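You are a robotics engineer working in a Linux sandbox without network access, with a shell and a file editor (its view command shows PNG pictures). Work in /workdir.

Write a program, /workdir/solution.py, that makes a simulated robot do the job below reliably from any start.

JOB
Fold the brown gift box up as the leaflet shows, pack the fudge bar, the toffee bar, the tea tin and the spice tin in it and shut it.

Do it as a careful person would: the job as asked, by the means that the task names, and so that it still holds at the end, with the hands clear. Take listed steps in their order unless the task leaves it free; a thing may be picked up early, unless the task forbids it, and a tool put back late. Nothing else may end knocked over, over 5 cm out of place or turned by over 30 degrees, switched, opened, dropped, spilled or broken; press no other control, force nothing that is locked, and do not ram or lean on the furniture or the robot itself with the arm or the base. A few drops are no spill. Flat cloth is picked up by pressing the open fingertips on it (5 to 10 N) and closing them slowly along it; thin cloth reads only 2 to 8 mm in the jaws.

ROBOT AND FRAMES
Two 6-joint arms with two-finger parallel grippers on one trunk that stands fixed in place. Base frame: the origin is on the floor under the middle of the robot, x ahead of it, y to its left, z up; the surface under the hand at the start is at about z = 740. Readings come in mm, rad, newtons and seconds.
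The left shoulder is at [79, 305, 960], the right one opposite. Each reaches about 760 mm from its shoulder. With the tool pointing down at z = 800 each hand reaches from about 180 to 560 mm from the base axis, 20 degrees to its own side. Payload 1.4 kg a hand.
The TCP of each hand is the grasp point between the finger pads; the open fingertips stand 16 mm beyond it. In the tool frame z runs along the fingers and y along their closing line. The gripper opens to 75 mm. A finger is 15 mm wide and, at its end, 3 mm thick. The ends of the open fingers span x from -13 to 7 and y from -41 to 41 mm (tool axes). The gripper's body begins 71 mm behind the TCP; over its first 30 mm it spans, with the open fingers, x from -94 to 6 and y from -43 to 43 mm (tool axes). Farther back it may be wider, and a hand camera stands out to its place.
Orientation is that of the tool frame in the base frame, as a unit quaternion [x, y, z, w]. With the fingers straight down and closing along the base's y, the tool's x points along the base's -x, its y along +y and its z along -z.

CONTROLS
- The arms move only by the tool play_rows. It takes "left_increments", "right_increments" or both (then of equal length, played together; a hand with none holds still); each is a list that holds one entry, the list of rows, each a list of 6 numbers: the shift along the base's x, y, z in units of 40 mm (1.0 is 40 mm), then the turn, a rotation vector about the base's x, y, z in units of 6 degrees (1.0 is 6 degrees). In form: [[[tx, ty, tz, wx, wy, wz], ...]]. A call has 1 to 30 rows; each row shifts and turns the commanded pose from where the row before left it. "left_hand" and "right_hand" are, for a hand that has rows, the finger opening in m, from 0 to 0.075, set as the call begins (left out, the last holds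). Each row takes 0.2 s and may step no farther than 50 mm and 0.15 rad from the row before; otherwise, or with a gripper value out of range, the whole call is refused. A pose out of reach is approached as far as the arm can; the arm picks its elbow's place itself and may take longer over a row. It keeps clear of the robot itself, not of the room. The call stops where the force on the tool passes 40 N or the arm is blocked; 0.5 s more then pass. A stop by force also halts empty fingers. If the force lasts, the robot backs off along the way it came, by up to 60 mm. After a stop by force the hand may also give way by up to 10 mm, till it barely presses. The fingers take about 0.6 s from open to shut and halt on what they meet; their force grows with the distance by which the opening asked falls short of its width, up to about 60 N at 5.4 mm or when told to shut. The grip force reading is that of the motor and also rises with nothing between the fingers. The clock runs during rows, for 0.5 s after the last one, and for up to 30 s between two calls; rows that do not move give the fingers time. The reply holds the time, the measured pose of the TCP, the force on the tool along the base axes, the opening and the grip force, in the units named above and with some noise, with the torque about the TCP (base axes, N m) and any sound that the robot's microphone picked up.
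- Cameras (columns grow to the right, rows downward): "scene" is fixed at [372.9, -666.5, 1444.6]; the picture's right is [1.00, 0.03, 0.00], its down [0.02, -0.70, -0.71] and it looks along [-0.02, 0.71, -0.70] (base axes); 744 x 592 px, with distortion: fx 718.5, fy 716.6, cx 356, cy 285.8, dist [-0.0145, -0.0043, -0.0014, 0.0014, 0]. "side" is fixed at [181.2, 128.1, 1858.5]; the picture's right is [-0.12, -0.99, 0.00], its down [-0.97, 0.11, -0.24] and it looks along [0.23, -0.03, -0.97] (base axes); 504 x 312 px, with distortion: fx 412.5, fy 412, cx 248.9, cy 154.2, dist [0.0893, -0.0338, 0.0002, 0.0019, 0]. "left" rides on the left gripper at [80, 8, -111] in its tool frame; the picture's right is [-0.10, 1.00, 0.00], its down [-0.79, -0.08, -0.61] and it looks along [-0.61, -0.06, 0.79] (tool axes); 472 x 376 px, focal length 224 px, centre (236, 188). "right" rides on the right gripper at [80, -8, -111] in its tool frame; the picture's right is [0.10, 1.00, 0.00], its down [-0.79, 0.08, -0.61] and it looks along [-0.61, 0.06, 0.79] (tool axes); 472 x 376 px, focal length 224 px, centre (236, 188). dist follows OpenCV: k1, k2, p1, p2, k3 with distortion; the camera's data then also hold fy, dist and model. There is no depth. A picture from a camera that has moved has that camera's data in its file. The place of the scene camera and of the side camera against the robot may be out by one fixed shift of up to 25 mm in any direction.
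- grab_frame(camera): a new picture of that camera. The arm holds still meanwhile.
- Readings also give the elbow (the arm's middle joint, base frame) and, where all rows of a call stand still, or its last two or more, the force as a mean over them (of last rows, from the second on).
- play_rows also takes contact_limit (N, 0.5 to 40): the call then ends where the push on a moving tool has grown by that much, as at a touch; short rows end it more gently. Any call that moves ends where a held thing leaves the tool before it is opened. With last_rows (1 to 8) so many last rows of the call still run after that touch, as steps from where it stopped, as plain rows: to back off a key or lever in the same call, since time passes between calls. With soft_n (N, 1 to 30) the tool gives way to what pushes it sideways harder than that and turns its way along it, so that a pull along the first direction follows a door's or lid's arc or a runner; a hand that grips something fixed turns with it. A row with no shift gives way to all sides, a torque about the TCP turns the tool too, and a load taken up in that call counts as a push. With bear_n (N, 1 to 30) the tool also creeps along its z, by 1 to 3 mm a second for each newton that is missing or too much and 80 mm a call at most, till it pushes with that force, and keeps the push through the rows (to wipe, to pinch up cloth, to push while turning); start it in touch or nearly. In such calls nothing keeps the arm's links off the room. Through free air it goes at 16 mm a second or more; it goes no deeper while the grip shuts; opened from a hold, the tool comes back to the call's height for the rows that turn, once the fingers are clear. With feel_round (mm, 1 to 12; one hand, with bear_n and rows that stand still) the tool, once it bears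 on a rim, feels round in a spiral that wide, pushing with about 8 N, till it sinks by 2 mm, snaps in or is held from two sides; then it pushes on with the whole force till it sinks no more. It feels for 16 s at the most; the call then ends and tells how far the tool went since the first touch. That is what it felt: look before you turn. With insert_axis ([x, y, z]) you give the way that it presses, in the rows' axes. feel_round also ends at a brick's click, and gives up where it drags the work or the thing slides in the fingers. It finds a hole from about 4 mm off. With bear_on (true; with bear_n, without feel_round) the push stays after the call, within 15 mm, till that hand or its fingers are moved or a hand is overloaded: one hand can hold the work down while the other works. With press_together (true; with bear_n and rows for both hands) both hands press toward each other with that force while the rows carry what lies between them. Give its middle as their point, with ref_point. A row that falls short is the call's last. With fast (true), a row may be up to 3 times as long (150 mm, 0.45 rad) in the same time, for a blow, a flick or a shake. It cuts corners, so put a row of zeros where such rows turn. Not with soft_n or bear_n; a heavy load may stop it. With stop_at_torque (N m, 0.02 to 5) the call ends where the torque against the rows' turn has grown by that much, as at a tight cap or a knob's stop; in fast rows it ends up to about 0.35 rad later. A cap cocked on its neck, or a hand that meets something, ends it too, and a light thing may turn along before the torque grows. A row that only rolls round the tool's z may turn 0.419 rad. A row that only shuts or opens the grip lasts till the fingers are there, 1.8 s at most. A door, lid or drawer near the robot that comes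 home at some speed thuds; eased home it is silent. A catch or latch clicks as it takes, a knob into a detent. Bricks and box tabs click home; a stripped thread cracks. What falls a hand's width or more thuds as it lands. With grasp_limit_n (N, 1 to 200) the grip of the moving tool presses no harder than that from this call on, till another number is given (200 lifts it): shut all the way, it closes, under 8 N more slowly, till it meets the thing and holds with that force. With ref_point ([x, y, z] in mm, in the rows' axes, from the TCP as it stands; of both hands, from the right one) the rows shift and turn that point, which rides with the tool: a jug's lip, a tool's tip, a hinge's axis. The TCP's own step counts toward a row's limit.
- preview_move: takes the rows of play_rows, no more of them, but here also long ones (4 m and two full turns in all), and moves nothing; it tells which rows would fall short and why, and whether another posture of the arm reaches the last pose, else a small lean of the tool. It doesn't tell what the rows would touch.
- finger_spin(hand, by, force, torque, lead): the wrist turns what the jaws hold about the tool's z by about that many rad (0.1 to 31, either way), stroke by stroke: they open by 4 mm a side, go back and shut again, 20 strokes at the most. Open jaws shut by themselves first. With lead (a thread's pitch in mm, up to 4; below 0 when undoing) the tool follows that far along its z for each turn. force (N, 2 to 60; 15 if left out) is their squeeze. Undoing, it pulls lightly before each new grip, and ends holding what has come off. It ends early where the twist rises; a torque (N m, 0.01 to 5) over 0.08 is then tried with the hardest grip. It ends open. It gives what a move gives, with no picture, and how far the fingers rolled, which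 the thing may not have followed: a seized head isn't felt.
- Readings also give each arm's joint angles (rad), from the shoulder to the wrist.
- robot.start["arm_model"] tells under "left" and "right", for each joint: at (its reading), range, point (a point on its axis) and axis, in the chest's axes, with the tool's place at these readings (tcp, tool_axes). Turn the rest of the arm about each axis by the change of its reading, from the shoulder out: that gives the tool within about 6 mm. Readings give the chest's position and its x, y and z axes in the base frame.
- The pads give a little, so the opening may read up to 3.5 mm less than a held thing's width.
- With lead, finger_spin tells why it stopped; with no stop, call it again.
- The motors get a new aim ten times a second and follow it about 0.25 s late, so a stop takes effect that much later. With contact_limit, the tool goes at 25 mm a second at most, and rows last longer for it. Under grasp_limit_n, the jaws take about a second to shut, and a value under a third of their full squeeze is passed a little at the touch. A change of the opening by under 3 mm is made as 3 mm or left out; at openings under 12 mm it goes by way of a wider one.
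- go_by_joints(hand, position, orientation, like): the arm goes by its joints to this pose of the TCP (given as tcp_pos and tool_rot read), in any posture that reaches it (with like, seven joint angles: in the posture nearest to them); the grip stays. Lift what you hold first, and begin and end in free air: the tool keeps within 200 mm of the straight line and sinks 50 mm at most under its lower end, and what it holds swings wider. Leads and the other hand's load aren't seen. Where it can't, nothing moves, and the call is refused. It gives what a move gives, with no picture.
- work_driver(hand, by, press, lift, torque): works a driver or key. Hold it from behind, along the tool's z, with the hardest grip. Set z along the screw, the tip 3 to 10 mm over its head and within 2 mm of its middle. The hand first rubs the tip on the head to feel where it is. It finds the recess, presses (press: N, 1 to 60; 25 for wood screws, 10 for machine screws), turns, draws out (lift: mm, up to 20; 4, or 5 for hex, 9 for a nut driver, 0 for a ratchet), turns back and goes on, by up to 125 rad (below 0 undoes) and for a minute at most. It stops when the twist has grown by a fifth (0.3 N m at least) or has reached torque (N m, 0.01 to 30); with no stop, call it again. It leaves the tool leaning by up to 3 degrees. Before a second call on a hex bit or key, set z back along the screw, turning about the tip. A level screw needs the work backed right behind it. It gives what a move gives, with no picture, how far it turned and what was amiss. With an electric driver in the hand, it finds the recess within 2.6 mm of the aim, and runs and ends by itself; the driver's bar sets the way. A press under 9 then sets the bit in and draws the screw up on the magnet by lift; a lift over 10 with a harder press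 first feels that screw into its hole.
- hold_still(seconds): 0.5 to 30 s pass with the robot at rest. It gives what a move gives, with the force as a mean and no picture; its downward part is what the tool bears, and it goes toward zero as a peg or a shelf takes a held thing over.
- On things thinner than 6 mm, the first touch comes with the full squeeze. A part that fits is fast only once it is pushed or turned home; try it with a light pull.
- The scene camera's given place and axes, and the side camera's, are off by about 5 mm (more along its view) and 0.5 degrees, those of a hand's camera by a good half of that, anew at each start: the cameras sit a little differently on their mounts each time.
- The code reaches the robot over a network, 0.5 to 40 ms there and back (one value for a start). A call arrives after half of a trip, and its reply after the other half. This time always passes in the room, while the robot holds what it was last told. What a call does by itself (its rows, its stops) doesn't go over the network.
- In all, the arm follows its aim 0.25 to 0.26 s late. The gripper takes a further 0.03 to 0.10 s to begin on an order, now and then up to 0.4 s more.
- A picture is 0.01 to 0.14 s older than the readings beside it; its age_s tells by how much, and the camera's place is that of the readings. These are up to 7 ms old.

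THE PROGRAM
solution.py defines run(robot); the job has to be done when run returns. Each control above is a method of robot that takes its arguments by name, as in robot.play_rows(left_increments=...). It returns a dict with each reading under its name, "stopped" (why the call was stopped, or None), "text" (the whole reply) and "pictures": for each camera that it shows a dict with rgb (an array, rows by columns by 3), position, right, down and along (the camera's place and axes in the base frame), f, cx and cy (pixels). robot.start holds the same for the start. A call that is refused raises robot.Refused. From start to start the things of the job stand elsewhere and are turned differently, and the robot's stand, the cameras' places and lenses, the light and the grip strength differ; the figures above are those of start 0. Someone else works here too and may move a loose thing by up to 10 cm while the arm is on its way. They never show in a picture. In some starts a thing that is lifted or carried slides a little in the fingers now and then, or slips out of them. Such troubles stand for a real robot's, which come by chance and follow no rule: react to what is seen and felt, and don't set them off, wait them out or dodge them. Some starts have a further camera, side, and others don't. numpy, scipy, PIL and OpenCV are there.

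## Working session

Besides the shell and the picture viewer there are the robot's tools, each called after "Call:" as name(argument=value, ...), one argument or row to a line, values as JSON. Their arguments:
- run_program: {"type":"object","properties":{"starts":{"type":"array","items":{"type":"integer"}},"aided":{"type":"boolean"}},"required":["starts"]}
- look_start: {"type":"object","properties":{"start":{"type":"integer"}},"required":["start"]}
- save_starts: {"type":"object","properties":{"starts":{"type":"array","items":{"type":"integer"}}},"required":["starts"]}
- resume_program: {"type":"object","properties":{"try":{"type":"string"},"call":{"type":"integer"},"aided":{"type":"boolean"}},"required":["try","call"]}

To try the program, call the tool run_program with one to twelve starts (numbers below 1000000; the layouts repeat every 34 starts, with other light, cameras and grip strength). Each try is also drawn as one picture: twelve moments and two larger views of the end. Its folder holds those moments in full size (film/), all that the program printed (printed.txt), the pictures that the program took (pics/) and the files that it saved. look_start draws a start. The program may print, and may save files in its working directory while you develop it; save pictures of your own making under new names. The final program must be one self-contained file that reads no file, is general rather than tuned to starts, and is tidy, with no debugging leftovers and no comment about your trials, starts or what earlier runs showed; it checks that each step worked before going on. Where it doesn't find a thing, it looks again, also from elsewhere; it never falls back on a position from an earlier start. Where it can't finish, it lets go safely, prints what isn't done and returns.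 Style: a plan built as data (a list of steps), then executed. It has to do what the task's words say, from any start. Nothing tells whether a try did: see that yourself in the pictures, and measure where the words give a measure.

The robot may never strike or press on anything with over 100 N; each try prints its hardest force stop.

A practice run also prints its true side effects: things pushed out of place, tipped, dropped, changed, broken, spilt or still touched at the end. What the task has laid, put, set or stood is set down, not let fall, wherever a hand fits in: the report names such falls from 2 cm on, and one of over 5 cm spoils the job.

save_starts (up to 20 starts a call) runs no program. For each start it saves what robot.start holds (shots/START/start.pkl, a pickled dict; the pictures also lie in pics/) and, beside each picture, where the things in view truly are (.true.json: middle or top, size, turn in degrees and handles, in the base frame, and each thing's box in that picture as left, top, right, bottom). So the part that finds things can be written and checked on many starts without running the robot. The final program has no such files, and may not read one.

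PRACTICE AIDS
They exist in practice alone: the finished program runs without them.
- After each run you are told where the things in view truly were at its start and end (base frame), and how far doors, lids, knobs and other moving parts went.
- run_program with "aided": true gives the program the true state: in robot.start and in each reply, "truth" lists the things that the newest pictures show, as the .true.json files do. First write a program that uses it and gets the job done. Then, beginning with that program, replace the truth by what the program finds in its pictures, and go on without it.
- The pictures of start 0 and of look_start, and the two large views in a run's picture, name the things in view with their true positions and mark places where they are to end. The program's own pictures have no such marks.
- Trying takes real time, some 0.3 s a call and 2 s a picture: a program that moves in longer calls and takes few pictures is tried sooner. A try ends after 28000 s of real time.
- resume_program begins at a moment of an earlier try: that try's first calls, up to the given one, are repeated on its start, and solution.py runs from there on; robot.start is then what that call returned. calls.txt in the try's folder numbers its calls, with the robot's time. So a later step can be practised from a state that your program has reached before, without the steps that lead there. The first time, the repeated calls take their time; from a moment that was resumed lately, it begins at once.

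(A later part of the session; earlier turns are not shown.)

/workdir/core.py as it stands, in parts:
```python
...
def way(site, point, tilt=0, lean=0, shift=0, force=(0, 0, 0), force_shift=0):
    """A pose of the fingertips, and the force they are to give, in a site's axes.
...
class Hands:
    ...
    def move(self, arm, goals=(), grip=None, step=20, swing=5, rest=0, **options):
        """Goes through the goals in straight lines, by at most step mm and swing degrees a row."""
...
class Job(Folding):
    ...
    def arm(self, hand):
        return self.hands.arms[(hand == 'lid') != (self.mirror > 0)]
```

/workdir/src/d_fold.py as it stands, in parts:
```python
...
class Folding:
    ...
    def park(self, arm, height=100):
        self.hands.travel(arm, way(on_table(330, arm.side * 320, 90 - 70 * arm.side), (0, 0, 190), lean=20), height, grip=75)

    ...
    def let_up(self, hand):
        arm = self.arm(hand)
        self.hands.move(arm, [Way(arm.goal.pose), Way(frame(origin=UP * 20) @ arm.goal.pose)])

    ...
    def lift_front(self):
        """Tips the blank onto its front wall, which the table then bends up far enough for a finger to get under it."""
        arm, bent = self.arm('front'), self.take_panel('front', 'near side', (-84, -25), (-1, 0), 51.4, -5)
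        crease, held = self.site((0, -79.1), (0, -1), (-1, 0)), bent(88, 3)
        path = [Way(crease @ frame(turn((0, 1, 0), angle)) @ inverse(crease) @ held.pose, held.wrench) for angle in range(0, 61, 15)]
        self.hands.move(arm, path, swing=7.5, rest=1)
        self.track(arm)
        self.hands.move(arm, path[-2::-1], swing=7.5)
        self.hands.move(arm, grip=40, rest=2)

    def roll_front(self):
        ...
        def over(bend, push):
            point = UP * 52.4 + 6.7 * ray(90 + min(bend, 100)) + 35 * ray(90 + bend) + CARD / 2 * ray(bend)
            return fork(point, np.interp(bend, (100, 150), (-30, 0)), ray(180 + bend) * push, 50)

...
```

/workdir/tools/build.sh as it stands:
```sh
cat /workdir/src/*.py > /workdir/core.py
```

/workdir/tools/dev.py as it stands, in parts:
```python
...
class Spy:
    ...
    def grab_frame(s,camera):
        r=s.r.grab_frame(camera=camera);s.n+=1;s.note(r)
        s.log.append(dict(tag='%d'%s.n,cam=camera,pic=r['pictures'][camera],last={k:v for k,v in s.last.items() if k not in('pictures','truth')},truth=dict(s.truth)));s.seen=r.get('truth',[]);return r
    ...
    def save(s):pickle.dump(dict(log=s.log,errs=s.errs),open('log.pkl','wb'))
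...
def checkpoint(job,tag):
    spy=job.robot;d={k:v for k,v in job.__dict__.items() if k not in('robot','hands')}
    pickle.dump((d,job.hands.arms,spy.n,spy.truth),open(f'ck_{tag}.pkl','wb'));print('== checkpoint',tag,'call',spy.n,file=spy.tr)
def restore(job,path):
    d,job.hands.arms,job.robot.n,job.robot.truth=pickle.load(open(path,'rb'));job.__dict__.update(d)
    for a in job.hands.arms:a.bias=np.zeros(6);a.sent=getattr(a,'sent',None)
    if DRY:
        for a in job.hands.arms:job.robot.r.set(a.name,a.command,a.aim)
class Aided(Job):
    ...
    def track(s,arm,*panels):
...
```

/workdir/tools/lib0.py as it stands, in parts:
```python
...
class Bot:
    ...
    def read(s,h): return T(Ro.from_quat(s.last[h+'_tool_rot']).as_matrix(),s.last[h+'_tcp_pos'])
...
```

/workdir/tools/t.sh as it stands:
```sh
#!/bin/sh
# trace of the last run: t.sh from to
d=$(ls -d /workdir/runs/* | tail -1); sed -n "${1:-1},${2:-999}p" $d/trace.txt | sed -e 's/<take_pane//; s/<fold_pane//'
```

```bash
cd /workdir; sh tools/t.sh
```

```text
131 t153 travel:286<crease_ov r e1,1,1 F1,0,3 w0 B:(386,-99,741,0,0) lbe:-41 lfe:-41 ls:93 rbe:-9 rfe:-9 rs:84
132 t156 crease_ov:401 r e1,1,-2 F6,1,5 w0 rbe:-18 rfe:-18 rs:142
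   reached 139 9 39
133 t157 crease_ov:405 r e4,2,1 F9,0,8 w0 rbe:-24 rfe:-24 rs:145
   reached 140 12 38
134 t158 crease_ov:405 r e3,2,0 F7,0,9 w0 rbe:-27 rfe:-27
   reached 143 15 38
135 t159 crease_ov:405 r e5,3,1 F8,1,15 w0 rbe:-34 rfe:-34 rs:149
   reached 145 18 37
136 t160 crease_ov:405 r e3,4,-6 F10,0,16 w0 rbe:-73 rfe:-73 rs:160
   reached 157 21 35
137 t160 crease_ov:405 r e6,3,-1 F7,0,23 w0 rbe:-79 rfe:-79
138 t163 crease_ov:406 r e-2,1,-1 F-5,0,1 w0 rbe:-38 rfe:-38 rs:92
   look 
142 t165 travel:286<fold_ear r e2,3,1 F-10,0,2 w0 
143 t168 fold_ear:430 r e5,0,3 F-4,-1,1 w0 rfe:172 rs:82
144 t170 fold_ear:431 r e-1,1,2 F-4,1,1 w0 rfe:88
145 t173 travel:286<fold_ear r e-2,1,-1 F-2,-1,-1 w0 
146 t176 fold_ear:430 r e-6,1,-1 F4,-1,-2 w0 lfe:171 ls:77
147 t178 fold_ear:431 r e-4,1,0 F4,0,-4 w0 lfe:89
148 t179 let_up:411 l e-3,0,-2 F1,-1,-2 w0 
149 t183 travel:286 l e-1,0,-1 F-2,1,-1 w0 
   look 
153 t188 travel:286<hold_down r e-2,1,0 F1,-2,3 w0 
154 t189 hold_down:385 r e-1,2,-1 F1,-2,20 w0 
155 t192 travel:286<fold_ear l e-1,1,-2 F0,0,1 w0 
156 t195 fold_ear:430 l e7,4,1 F-3,3,0 w0 rbe:165 rs:73
157 t197 fold_ear:431 l e-5,4,-5 F5,-3,-2 w0 rbe:85 rs:75
158 t199 travel:286<fold_ear l e-2,2,-2 F0,0,3 w0 
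159 t203 fold_ear:430 l e-6,-1,-3 F2,-2,-2 w0 lbe:172 ls:79
160 t204 fold_ear:431 l e-1,1,-3 F3,-4,-3 w0 lbe:88
161 t206 travel:285<park l e-1,0,0 F0,0,-2 w0 
162 t208 travel:286<park l e-1,3,0 F1,0,-2 w75 
163 t210 let_up:411 r e-2,2,0 F1,0,-3 w0 
== checkpoint c call 163
164 t210 travel:285 r e-1,2,1 F-1,0,-3 w0 
165 t214 travel:286 r e-2,3,0 F1,0,2 w75 
   look 
169 t216 pinch:337 r e-2,0,-1 F-1,-2,2 w75 
170 t217 pinch:338 r e-2,0,1 F0,-1,4 w75 
171 t219 pinch:339 r e0,-3,-1 F-2,-1,0 w2 B:(384,-98,747,0,3) ls:88
172 t220 pinch:341 r e1,1,-4 F-2,0,1 w2 B:(385,-96,745,0,2)
173 t222 lift_fron:438 r e-5,-1,-5 F-1,2,3 w2 B:(380,-145,813,0,60) bw:-2 fw:56 lfe:87 rfe:86 wt:2
   look 
177 t224 lift_fron:440 r e-5,0,-4 F-2,-4,2 w2 B:(380,-99,742,0,0) bw:0 fw:25
178 t225 lift_fron:441 r e-4,1,-4 F-1,-2,0 w40 
== checkpoint d call 178
179 t226 travel:285<roll_fron r e-1,0,2 F0,0,-1 w40 
180 t230 travel:286<roll_fron r e-3,0,-4 F2,-1,1 w0 
   look 
184 t234 travel:286<hold_down l e-2,1,-3 F1,0,3 w0 
185 t236 hold_down:385<roll_fron l e0,-3,3 F-1,1,20 w0 
186 t237 roll_fron:460 r e-1,4,5 F0,-3,3 w0 
187 t241 roll_fron:461 r e-1,-4,-3 F-1,-2,2 w0 fw:64 iw:4 wt:5
188 t242 roll_fron:462 r e0,-7,-5 F0,-2,0 w49 fw:79 lfe:89
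189 t242 roll_fron:463 r e-3,1,-5 F1,-3,-3 w49 fw:88 rfe:89
   look 
193 t243 roll_fron:466 r e-3,0,-5 F-2,-4,2 w49 fw:91 iw:12 lfe:95 rfe:93 wt:15
195 t244 roll_fron:466 r e-2,-1,-4 F0,-3,4 w49 lfe:101 rfe:97 rs:78 wt:36
197 t246 roll_fron:466 r e-2,-1,-3 F1,-2,6 w50 iw:24 rs:82 wt:54
199 t247 roll_fron:466 r e-2,-3,-6 F0,0,4 w50 iw:22 lfe:94 rfe:94 rs:89 wt:88
201 t248 roll_fron:466 r e-2,-3,-1 F-4,0,6 w50 iw:30 lfe:92 ls:90 rfe:92 wt:98
203 t250 roll_fron:466 r e-1,-5,1 F-4,2,4 w50 iw:59
205 t251 roll_fron:468 r e-1,6,3 F-1,-1,0 w22 fw:89 lfe:90 rfe:90
   look iw:64 wt:96
209 t252 roll_fron:470 r e0,7,3 F-2,0,3 w40 iw:49 wt:94
210 t253 travel:285<park r e-6,4,1 F-1,0,-2 w40 fw:51 iw:29 rfe:88 wt:54
211 t256 travel:286<park r e-3,2,-1 F2,1,0 w75 
212 t258 let_up:411 l e-6,2,-4 F0,1,-3 w0 
   look 
== checkpoint e call 215
```

```bash
cd /workdir
python - <<'E'
s=open('src/d_fold.py').read()
a=s.index("        self.track(arm)\n        for bend in range(25")
s=s[:a]+'''        self.hands.move(arm, [over(bend, 4.5 + bend / 100) for bend in range(25, 151, 25)], step=6, swing=4)
        import dev;dev.checkpoint(self,'sq')
        self.hands.move(arm, way(crease, (-12, 0, 18)), step=5)
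        self.hands.move(arm, way(crease, (-8, 0, 18)), grip=0, grasp_limit_n=30, step=2, rest=6)
        self.robot.grab_frame(arm.name)
        self.hands.move(arm, way(crease, (-4, 0, 18)), grip=0, grasp_limit_n=200, step=2, rest=6)
        self.robot.grab_frame(arm.name)
        self.hands.move(arm, grip=45, rest=2)
        self.hands.move(arm, way(crease, (-4, 0, 10)), step=5)
        self.hands.move(arm, grip=0, rest=6)
        self.track(arm)
        self.hands.move(arm, grip=40, rest=2)
'''
open('src/d_fold.py','w').write(s)
E
cat > solution.py <<'E'
import sys; sys.path.insert(0,'/workdir/tools')
from dev import *
def run(robot):
    j=Aided(robot)
    try:
        restore(j,'/workdir/runs/036_start13/ck_d.pkl')
        j.roll_front();j.park(j.arm('front'));j.let_up('lid');j.track(j.arm('front'));checkpoint(j,'e')
    finally:j.robot.save()
E
sh tools/build.sh; python tools/dry.py 13 2>&1 | tail -20
```

```text
time 36
```

Call:
resume_program(
  try="036_start13",
  call=178,
  aided=true,
)

```text
start 13: the program ran to its end; ended at 264 s after 30 calls; force stops 0; side effects: none; picture: runs/037_start13/film.png
truly, at the start (base frame, mm): brown gift box middle [456.0, 40.0, 741.0], turned -44.0 degrees; fudge bar middle [650.0, 379.0, 751.0], turned 25.0 degrees; brown gift box inside top [457.0, 41.0, 743.0], turned -44.0 degrees; toffee bar middle [365.0, -286.0, 751.0], turned 74.0 degrees; tea tin middle [437.0, 303.0, 751.0], turned -140.0 degrees; spice tin middle [550.0, -225.0, 751.0], turned 171.0 degrees; brown gift box inner wall middle [343.0, -77.0, 741.0], turned to -0.0 degrees (shut 90.0, open 0.0); brown gift box wall top middle [363.0, -57.0, 741.0], turned to -0.0 degrees (shut 90.0, open 0.0); brown gift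 box front wall middle [383.0, -36.0, 741.0], turned to -0.0 degrees (shut 90.0, open 0.0); brown gift box right front ear middle [462.0, -112.0, 741.0], turned to -0.0 degrees (shut 90.0, open 0.0); brown gift box left front ear middle [304.0, 40.0, 741.0], turned to -0.0 degrees (shut 90.0, open 0.0); brown gift box left side middle [377.0, 116.0, 741.0], turned to -0.0 degrees (shut 90.0, open 0.0); brown gift box right side middle [535.0, -36.0, 741.0], turned to -0.0 degrees (shut 90.0, open 0.0); brown gift box left back ear middle [449.0, 191.0, 741.0], turned to 0.0 degrees (shut 90.0, open 0.0); brown gift box back wall middle [528.0, 115.0, 741.0], turned to -0.0 degrees (shut 90.0, open 0.0); brown gift box left lid wing middle [528.0, 258.0, 741.0], turned to 0.0 degrees (shut 90.0, open 0.0)
truly, at the end (base frame, mm): brown gift box middle [381.0, -99.0, 742.0], turned 0.0 degrees; fudge bar middle [650.0, 379.0, 751.0], turned 25.0 degrees; brown gift box inside top [381.0, -97.0, 743.0], turned 0.0 degrees; toffee bar middle [364.0, -323.0, 751.0], turned 94.0 degrees; tea tin middle [434.0, 304.0, 751.0], turned -145.0 degrees; spice tin middle [551.0, -225.0, 751.0], turned 171.0 degrees; brown gift box left back ear middle [326.0, -22.0, 767.0], turned to 88.3 degrees (shut 90.0, open 0.0); brown gift box left side middle [297.0, -99.0, 767.0], turned to 90.1 degrees (shut 90.0, open 0.0); brown gift box right back ear middle [437.0, -20.0, 767.0], turned to 83.9 degrees (shut 90.0, open 0.0); brown gift box back wall middle [382.0, 6.0, 741.0], turned to -0.0 degrees (shut 90.0, open 0.0); brown gift box right side middle [465.0, -99.0, 767.0], turned to 90.1 degrees (shut 90.0, open 0.0); brown gift box left front ear middle [326.0, -175.0, 767.0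], turned to 88.7 degrees (shut 90.0, open 0.0); brown gift box inner wall middle [381.0, -184.0, 794.0], turned to 63.6 degrees (shut 90.0, open 0.0); brown gift box front wall middle [381.0, -194.0, 762.0], turned to 51.4 degrees (shut 90.0, open 0.0); brown gift box right front ear middle [436.0, -176.0, 767.0], turned to 87.8 degrees (shut 90.0, open 0.0); brown gift box wall top middle [381.0, -209.0, 785.0], turned to 51.6 degrees (shut 90.0, open 0.0)
truly, parts that move: brown gift box inner wall turns from 90 (shut) to 0 (open) degrees: -0 at the start, -0 to 110.3 on the way, 63.6 at the end; brown gift box wall top turns from 90 (shut) to 0 (open) degrees: -0 at the start, -0 to 97.5 on the way, 51.6 at the end; brown gift box front wall turns from 90 (shut) to 0 (open) degrees: -0 at the start, -0 to 90 on the way, 51.4 at the end; brown gift box right front ear turns from 90 (shut) to 0 (open) degrees: -0 at the start, -78.8 to 171.5 on the way, 87.8 at the end; brown gift box left front ear turns from 90 (shut) to 0 (open) degrees: -0 at the start, -41 to 171.1 on the way, 88.7 at the end; brown gift box left side turns from 90 (shut) to 0 (open) degrees: -0 at the start, -0 to 93 on the way, 90.1 at the end; brown gift box right side turns from 90 (shut) to 0 (open) degrees: -0 at the start, -0 to 161.2 on the way, 90.1 at the end; brown gift box left back ear turns from 90 (shut) to 0 (open) degrees: 0 at the start, -41 to 172 on the way, 88.3 at the end
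```

```bash
cd /workdir; sh tools/t.sh 8
```

```text
188 t242 roll_fron:462 r e-2,-8,-5 F1,-2,0 w49 fw:79 lfe:89
189 t243 roll_fron:463 r e-2,2,-3 F1,-2,-2 w49 fw:88 rfe:89
190 t247 roll_fron:464 r e-1,-5,1 F-3,1,5 w50 iw:60 rs:90 wt:98
== checkpoint sq call 190
191 t248 roll_fron:466 r e0,7,1 F-3,-1,2 w50 iw:45 wt:89
192 t251 roll_fron:467 r e1,1,0 F2,0,0 w20 iw:75
194 t253 roll_fron:469 r e1,1,1 F4,2,1 w8 fw:90 iw:110 wt:70
196 t254 roll_fron:471 r e1,1,1 F4,1,-1 w44 
197 t255 roll_fron:472 r e-2,0,-1 F-1,0,3 w44 
198 t257 roll_fron:473 r e-2,0,-2 F0,-1,3 w8 
   look 
202 t258 roll_fron:475 r e-3,0,-3 F2,0,0 w40 
203 t259 travel:285<park r e-4,-1,1 F0,-1,-3 w40 
204 t262 travel:286<park r e-3,2,-2 F2,1,1 w75 
205 t264 let_up:411 l e-6,1,-4 F3,-2,-3 w0 fw:51 iw:64 wt:52
   look 
== checkpoint e call 208
```

```bash
cd /workdir; ls; ls src tools tmp; wc -l src/*.py
```

```text
__pycache__
core.py
pics
runs
shots
solution.py
src
start0
tmp
tools
src:
a_base.py
d_fold.py
e_job.py

tmp:
cal_2860_1722.pkl
cal_2923_4205.pkl
ck_a.pkl
ck_b.pkl
ck_b2.pkl
ck_c.pkl
ck_d.pkl
ck_d2.pkl
ck_e.pkl
ck_sq.pkl
crease_front.txt
crease_over.txt
fake.pkl
hist.pkl
log.pkl
m.png
m2.png
out.txt
scan1.py
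scan2.py
trace.txt

tools:
__pycache__
build.sh
cal1.py
cal2.py
cal3.py
calrun.py
col1.py
col2.py
col3.py
common.py
dev.py
dry.py
kp.py
lay.py
lib0.py
lib1.py
mont.py
o.sh
reach.py
t.sh
v.py
vis0.py
  286 src/a_base.py
  189 src/d_fold.py
    9 src/e_job.py
  484 total
```

```bash
cd /workdir; cat src/a_base.py
```

```text
"""Folds the gift box, packs the four sweets into it and shuts it. Lengths are in mm, angles in degrees."""
from collections import namedtuple
from itertools import product

import cv2
import numpy as np
from scipy.ndimage import map_coordinates
from scipy.optimize import least_squares
from scipy.spatial.transform import Rotation

TABLE = 740.0
CARD = 2.7
UP = np.array([0.0, 0.0, 1.0])


class Trouble(Exception):
    """A step did not go as planned."""


# ---------------------------------------------------------------- geometry

def sin(angle):
    return np.sin(np.radians(angle))


def cos(angle):
    return np.cos(np.radians(angle))


def norm(vector):
    return np.linalg.norm(vector, axis=-1)


def unit(vector):
    vector = np.asarray(vector, float)
    return vector / (norm(vector)[..., None] + 1e-12)


def heading(vector):
    return np.degrees(np.arctan2(vector[1], vector[0]))


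def turn(axis, angle):
    return Rotation.from_rotvec(unit(axis) * np.radians(angle)).as_matrix()


def frame(rotation=np.eye(3), origin=(0, 0, 0)):
    matrix = np.eye(4)
    matrix[:3, :3], matrix[:3, 3] = rotation, origin
    return matrix


def on_table(x, y, yaw):
    return frame(turn(UP, yaw), (x, y, TABLE))


def twist(values):
    return frame(Rotation.from_rotvec(np.radians(values[3:])).as_matrix(), values[:3])


def inverse(matrix):
    return frame(matrix[:3, :3].T, -matrix[:3, :3].T @ matrix[:3, 3])


def place(matrix, points):
    return np.asarray(points, float) @ matrix[:3, :3].T + matrix[:3, 3]


def gap(first, second):
    """The shift and the rotation vector (rad) that lead from one pose to another."""
    return second[:3, 3] - first[:3, 3], Rotation.from_matrix(second[:3, :3] @ first[:3, :3].T).as_rotvec()


def between(first, second, share):
    shift, spin = gap(first, second)
    return frame(Rotation.from_rotvec(spin * share).as_matrix() @ first[:3, :3], first[:3, 3] + shift * share)


# ---------------------------------------------------------------- arms

TIP = np.array([-1.0, 0.0, 16.0])
JOINTS = [0, 1, 3, 4, 5, 6]
STIFFNESS = np.array([80.0, 85.0, 85.0, 15.0, 11.0, 11.0]) * 1000      # N mm / rad
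FRICTION_LAG = np.radians([0.25, 0.75, 0.55, 0.5, 0.5, 0.4])
SAG = np.radians([0.06, 0.06, 0.09, 0.6, 0.4, 0.4]) / 1000                  # rad / N mm
LINK_WEIGHTS = 9.81 * np.array([1.2, 1.0, 0.45, 0.4, 0.7])

Way = namedtuple('Way', 'pose wrench', defaults=[np.zeros(6)])


def way(site, point, tilt=0, lean=0, shift=0, force=(0, 0, 0), force_shift=0):
    """A pose of the fingertips, and the force they are to give, in a site's axes.

    The jaws close along the site's x and the camera stands toward its y. A tilt points the fingers toward x,
    a lean brings the wrist toward y. The middle of the jaws lies by shift beside the point, the force by force_shift.
    """
    axes = site[:3, :3]
    z = axes @ (cos(lean) * sin(tilt), -sin(lean), -cos(lean) * cos(tilt))
    x = axes @ (sin(lean) * sin(tilt), cos(lean), -sin(lean) * cos(tilt))
    across = axes @ (cos(tilt), 0, sin(tilt))
    rotation = np.stack([x, np.cross(z, x), z], 1)
    push = axes @ np.asarray(force, float)
    lever = rotation @ TIP + across * (force_shift - shift)
    return Way(frame(rotation, place(site, point) + across * shift - rotation @ TIP), np.r_[push, np.cross(lever, push)])


class Arm:
    """One soft arm: its kinematics, the error of its readings, and the commands that give a pose and a force."""

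    def __init__(self, name, start):
        model, chest = start['arm_model'][name], np.array(start['chest position'])
        self.name, self.side = name, 1 if name == 'left' else -1
        self.zero = np.array(model['at'])[JOINTS]
        self.limits = np.array(model['range'])[JOINTS].T
        self.points = np.array(model['point'])[JOINTS] + chest
        self.axes = unit(np.array(model['axis'])[JOINTS])
        self.tool = frame(Rotation.from_matrix(np.array(model['tool_axes']).T).as_matrix(), model['tcp'] + chest)
        self.base = np.array([*self.points[0, :2], TABLE])
        self.offsets, self.shift, self.bias = np.zeros(6), np.zeros(3), np.zeros(6)
        self.mount, self.sent = np.eye(4), None
        self.take(start)
        self.restart()

    def chain(self, joints):
        matrix, axes, points = np.eye(4), [], []
        turns = Rotation.from_rotvec(self.axes * (joints - self.zero)[:, None]).as_matrix()
        for axis, point, rotation in zip(self.axes, self.points, turns):
            axes.append(matrix[:3, :3] @ axis)
            points.append(place(matrix, point))
            matrix = matrix @ frame(rotation, point - rotation @ point)
        return matrix @ self.tool, np.array(axes), np.array(points)

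    def jacobian(self, joints):
        pose, axes, points = self.chain(joints)
        return pose, np.vstack([np.cross(axes, pose[:3, 3] - points).T, axes.T])

    def solve(self, pose, joints=None):
        """The joint angles that give a pose, or None."""
        if joints is None:
            joints = np.array([-np.radians(heading(pose[:3, 3] - self.base)), 0.6, 1.4, 0.8, 1.57, 0.0])
        weights = np.array([1, 1, 1, 200, 200, 200.0])
        for _ in range(30):
            reached, jacobian = self.jacobian(joints)
            error = np.concatenate(gap(reached, pose)) * weights
            if norm(error) < 0.02:
                break
            jacobian = jacobian * weights[:, None]
            step = np.linalg.solve(jacobian.T @ jacobian + 20 * np.eye(6), jacobian.T @ error)
            joints = np.clip(joints + step * min(1, 0.4 / abs(step).max()), *self.limits)
        return joints if norm(error) < 0.5 else None

    def flex(self, joints):
        """How far the links stand off their motors."""
        pose, axes, points = self.chain(joints)
        centres = np.array([*(points[1:4] + points[2:5]) / 2, points[5], place(pose, (-35, 0, -85))])
        levers = [LINK_WEIGHTS[max(j - 1, 0):] @ (centres[max(j - 1, 0):] - points[j]) for j in range(6)]
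        return self.offsets - SAG * np.cross(axes, levers)[:, 2]

    def true_pose(self, joints, torques=0):
        return frame(origin=self.shift) @ self.chain(joints + self.flex(joints) - SAG * torques)[0]

    def take(self, reply):
        self.read = frame(Rotation.from_quat(reply[self.name + '_tool_rot']).as_matrix(), reply[self.name + '_tcp_pos'])
        joints = np.array(reply[self.name + '_joint angles'])[JOINTS]
        exact = self.solve(self.read, joints)
        self.joints = joints if exact is None else exact
        self.width = reply[self.name + '_width']
        self.torques = np.zeros(6) if self.sent is None else STIFFNESS * (self.sent - self.joints)
        self.pose = self.true_pose(self.joints, self.torques)

    def restart(self):
        """Plans on from where the arm stands."""
        self.pose = self.true_pose(self.joints)
        self.goal, self.command, self.aim, self.sense = Way(self.pose), self.read, self.joints, np.zeros(6)

    def trim(self):
        """In free air: makes up for what the arm falls short of its aim."""
        self.bias = np.clip(self.bias + self.aim - self.joints, -0.05, 0.05)

    def tip(self, site):
        return place(inverse(site) @ self.pose, TIP)

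    def posture(self, goal, near=None):
        """The motor angles at a goal and how far beyond them they have to be sent; None if it is out of reach."""
        links = self.solve(frame(origin=-self.shift) @ goal.pose, near)
        if links is None:
            return None
        torques = self.jacobian(links)[1].T @ goal.wrench
        return links - self.flex(links) + SAG * torques, torques / STIFFNESS

    def room(self, joints):
        """The least margin of a posture: degrees to a joint limit, or half the mm to the robot's chest."""
        body = [(x, y, z) for x in (-94, 6) for y in (-43, 43) for z in (-62, -95)]
        balls = np.array([(*p, 0) for p in body] + [(-44, 0, -130, 32), (-44, 0, -190, 35), (80, 8 * self.side, -111, 25)])
        x, _, z = place(self.chain(joints)[0], balls[:, :3]).T
        chest = np.hypot(np.maximum(x - 150, 0), np.maximum(abs(z - 822) - 30, 0)) - balls[:, 3] - 15
        return min(np.degrees(np.minimum(joints - self.limits[0], self.limits[1] - joints)).min(), chest.min() / 2)

    def margin(self, goals):
        """The least margin along some goals; below zero if one is out of reach."""
        least, near = np.inf, None
        for goal in goals:
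            posture = self.posture(goal, near)
            if posture is None:
                return -100
            near = posture[0]
            least = min(least, self.room(near), self.room(near + posture[1]))
        return least

    def advance(self, goal):
        """The row that takes the arm on to a goal close by."""
        posture = self.posture(goal, self.aim)
        if posture is None:
            raise Trouble(f'the {self.name} hand cannot reach')
        joints, load = posture
        self.sense = np.clip(self.sense + (joints - self.aim) / np.radians(0.15), -1, 1)
        sent = np.clip(joints + load + self.sense * FRICTION_LAG + self.bias, self.limits[0] + 0.02, self.limits[1] - 0.02)
        command = self.chain(sent)[0]
        shift, spin = gap(self.command, command)
        self.goal, self.command, self.aim, self.sent = goal, command, joints, joints + load
        return np.r_[shift / 40, np.degrees(spin) / 6]


class Hands:
    """Plays paths on the robot."""

    def __init__(self, robot):
        self.robot, self.reply = robot, robot.start
        self.arms = [Arm(name, robot.start) for name in ('left', 'right')]

    def take(self, reply):
        self.reply = reply
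        for arm in self.arms:
            arm.take(reply)

    def move(self, arm, goals=(), grip=None, step=20, swing=5, rest=0, **options):
        """Goes through the goals in straight lines, by at most step mm and swing degrees a row."""
        before, rows = (arm.goal, arm.command, arm.aim, arm.sense), []
        try:
            for goal in [goals] if isinstance(goals, Way) else goals:
                last = arm.goal
                shift, spin = gap(last.pose, goal.pose)
                change = goal.wrench - last.wrench
                count = int(np.ceil(max(norm(shift) / step, np.degrees(norm(spin)) / swing, norm(change[:3]) / 9, 0.1) - 0.02))
                for share in np.arange(1, count + 1) / count:
                    row = arm.advance(Way(between(last.pose, goal.pose, share), last.wrench + change * share))
                    parts = int(max(norm(row[:3]) / 1.22, norm(row[3:]) / 1.4)) + 1
                    rows += [(row / parts).tolist()] * parts
        except Trouble:
            arm.goal, arm.command, arm.aim, arm.sense = before
            raise
        rows += [[0.0] * 6] * max(rest, not rows)
        if grip is not None:
            options[arm.name + '_hand'] = grip / 1000
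        for first in range(0, len(rows), 30):
            self.take(self.robot.play_rows(**{arm.name + '_increments': [rows[first:first + 30]]}, **options))
            if self.reply['stopped'] or 'out of reach' in self.reply['text']:
                self.recover(arm)
                raise Trouble(f'the {arm.name} hand was held up')

    def recover(self, arm):
        """Makes the robot's commanded pose known again after a move that fell short."""
        here = arm.read
        try:
            self.take(self.robot.go_by_joints(hand=arm.name, position=here[:3, 3].tolist(),
                                              orientation=Rotation.from_matrix(here[:3, :3]).as_quat().tolist()))
        except self.robot.Refused:
            pass
        arm.restart()
        arm.command = here

    def travel(self, arm, goal, height=100, grip=None):
        """Rises to a height over the table, swings over by the joints and comes down to a goal in free air."""
        ends = []
        for pose, near in ((arm.goal.pose, arm.aim), (goal.pose, None)):
            rise = max(0, TABLE + height - place(pose, TIP)[2])
            inward = unit((arm.base - pose[:3, 3]) * (1, 1, 0))
            postures = (arm.posture(Way(frame(origin=UP * rise + inward * back) @ pose), near) for back in range(0, 200, 15))
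            ends.append(next((p[0] for p in postures if p and p[0][3] < arm.limits[1, 3] - 0.05), None))
        if any(end is None for end in ends):
            raise Trouble(f'the {arm.name} hand cannot reach')
        count = int(abs(ends[1] - ends[0]).max() / 0.35) + 2
        path = [Way(arm.true_pose(joints)) for joints in np.linspace(*ends, count)]
        if grip is not None and abs(grip - arm.width) > 4 and arm.goal.pose[2, 3] < TABLE + 80:
            self.move(arm, path.pop(0), step=38, swing=7.5)
        self.move(arm, [*path, goal], grip=grip, step=38, swing=7.5)
```

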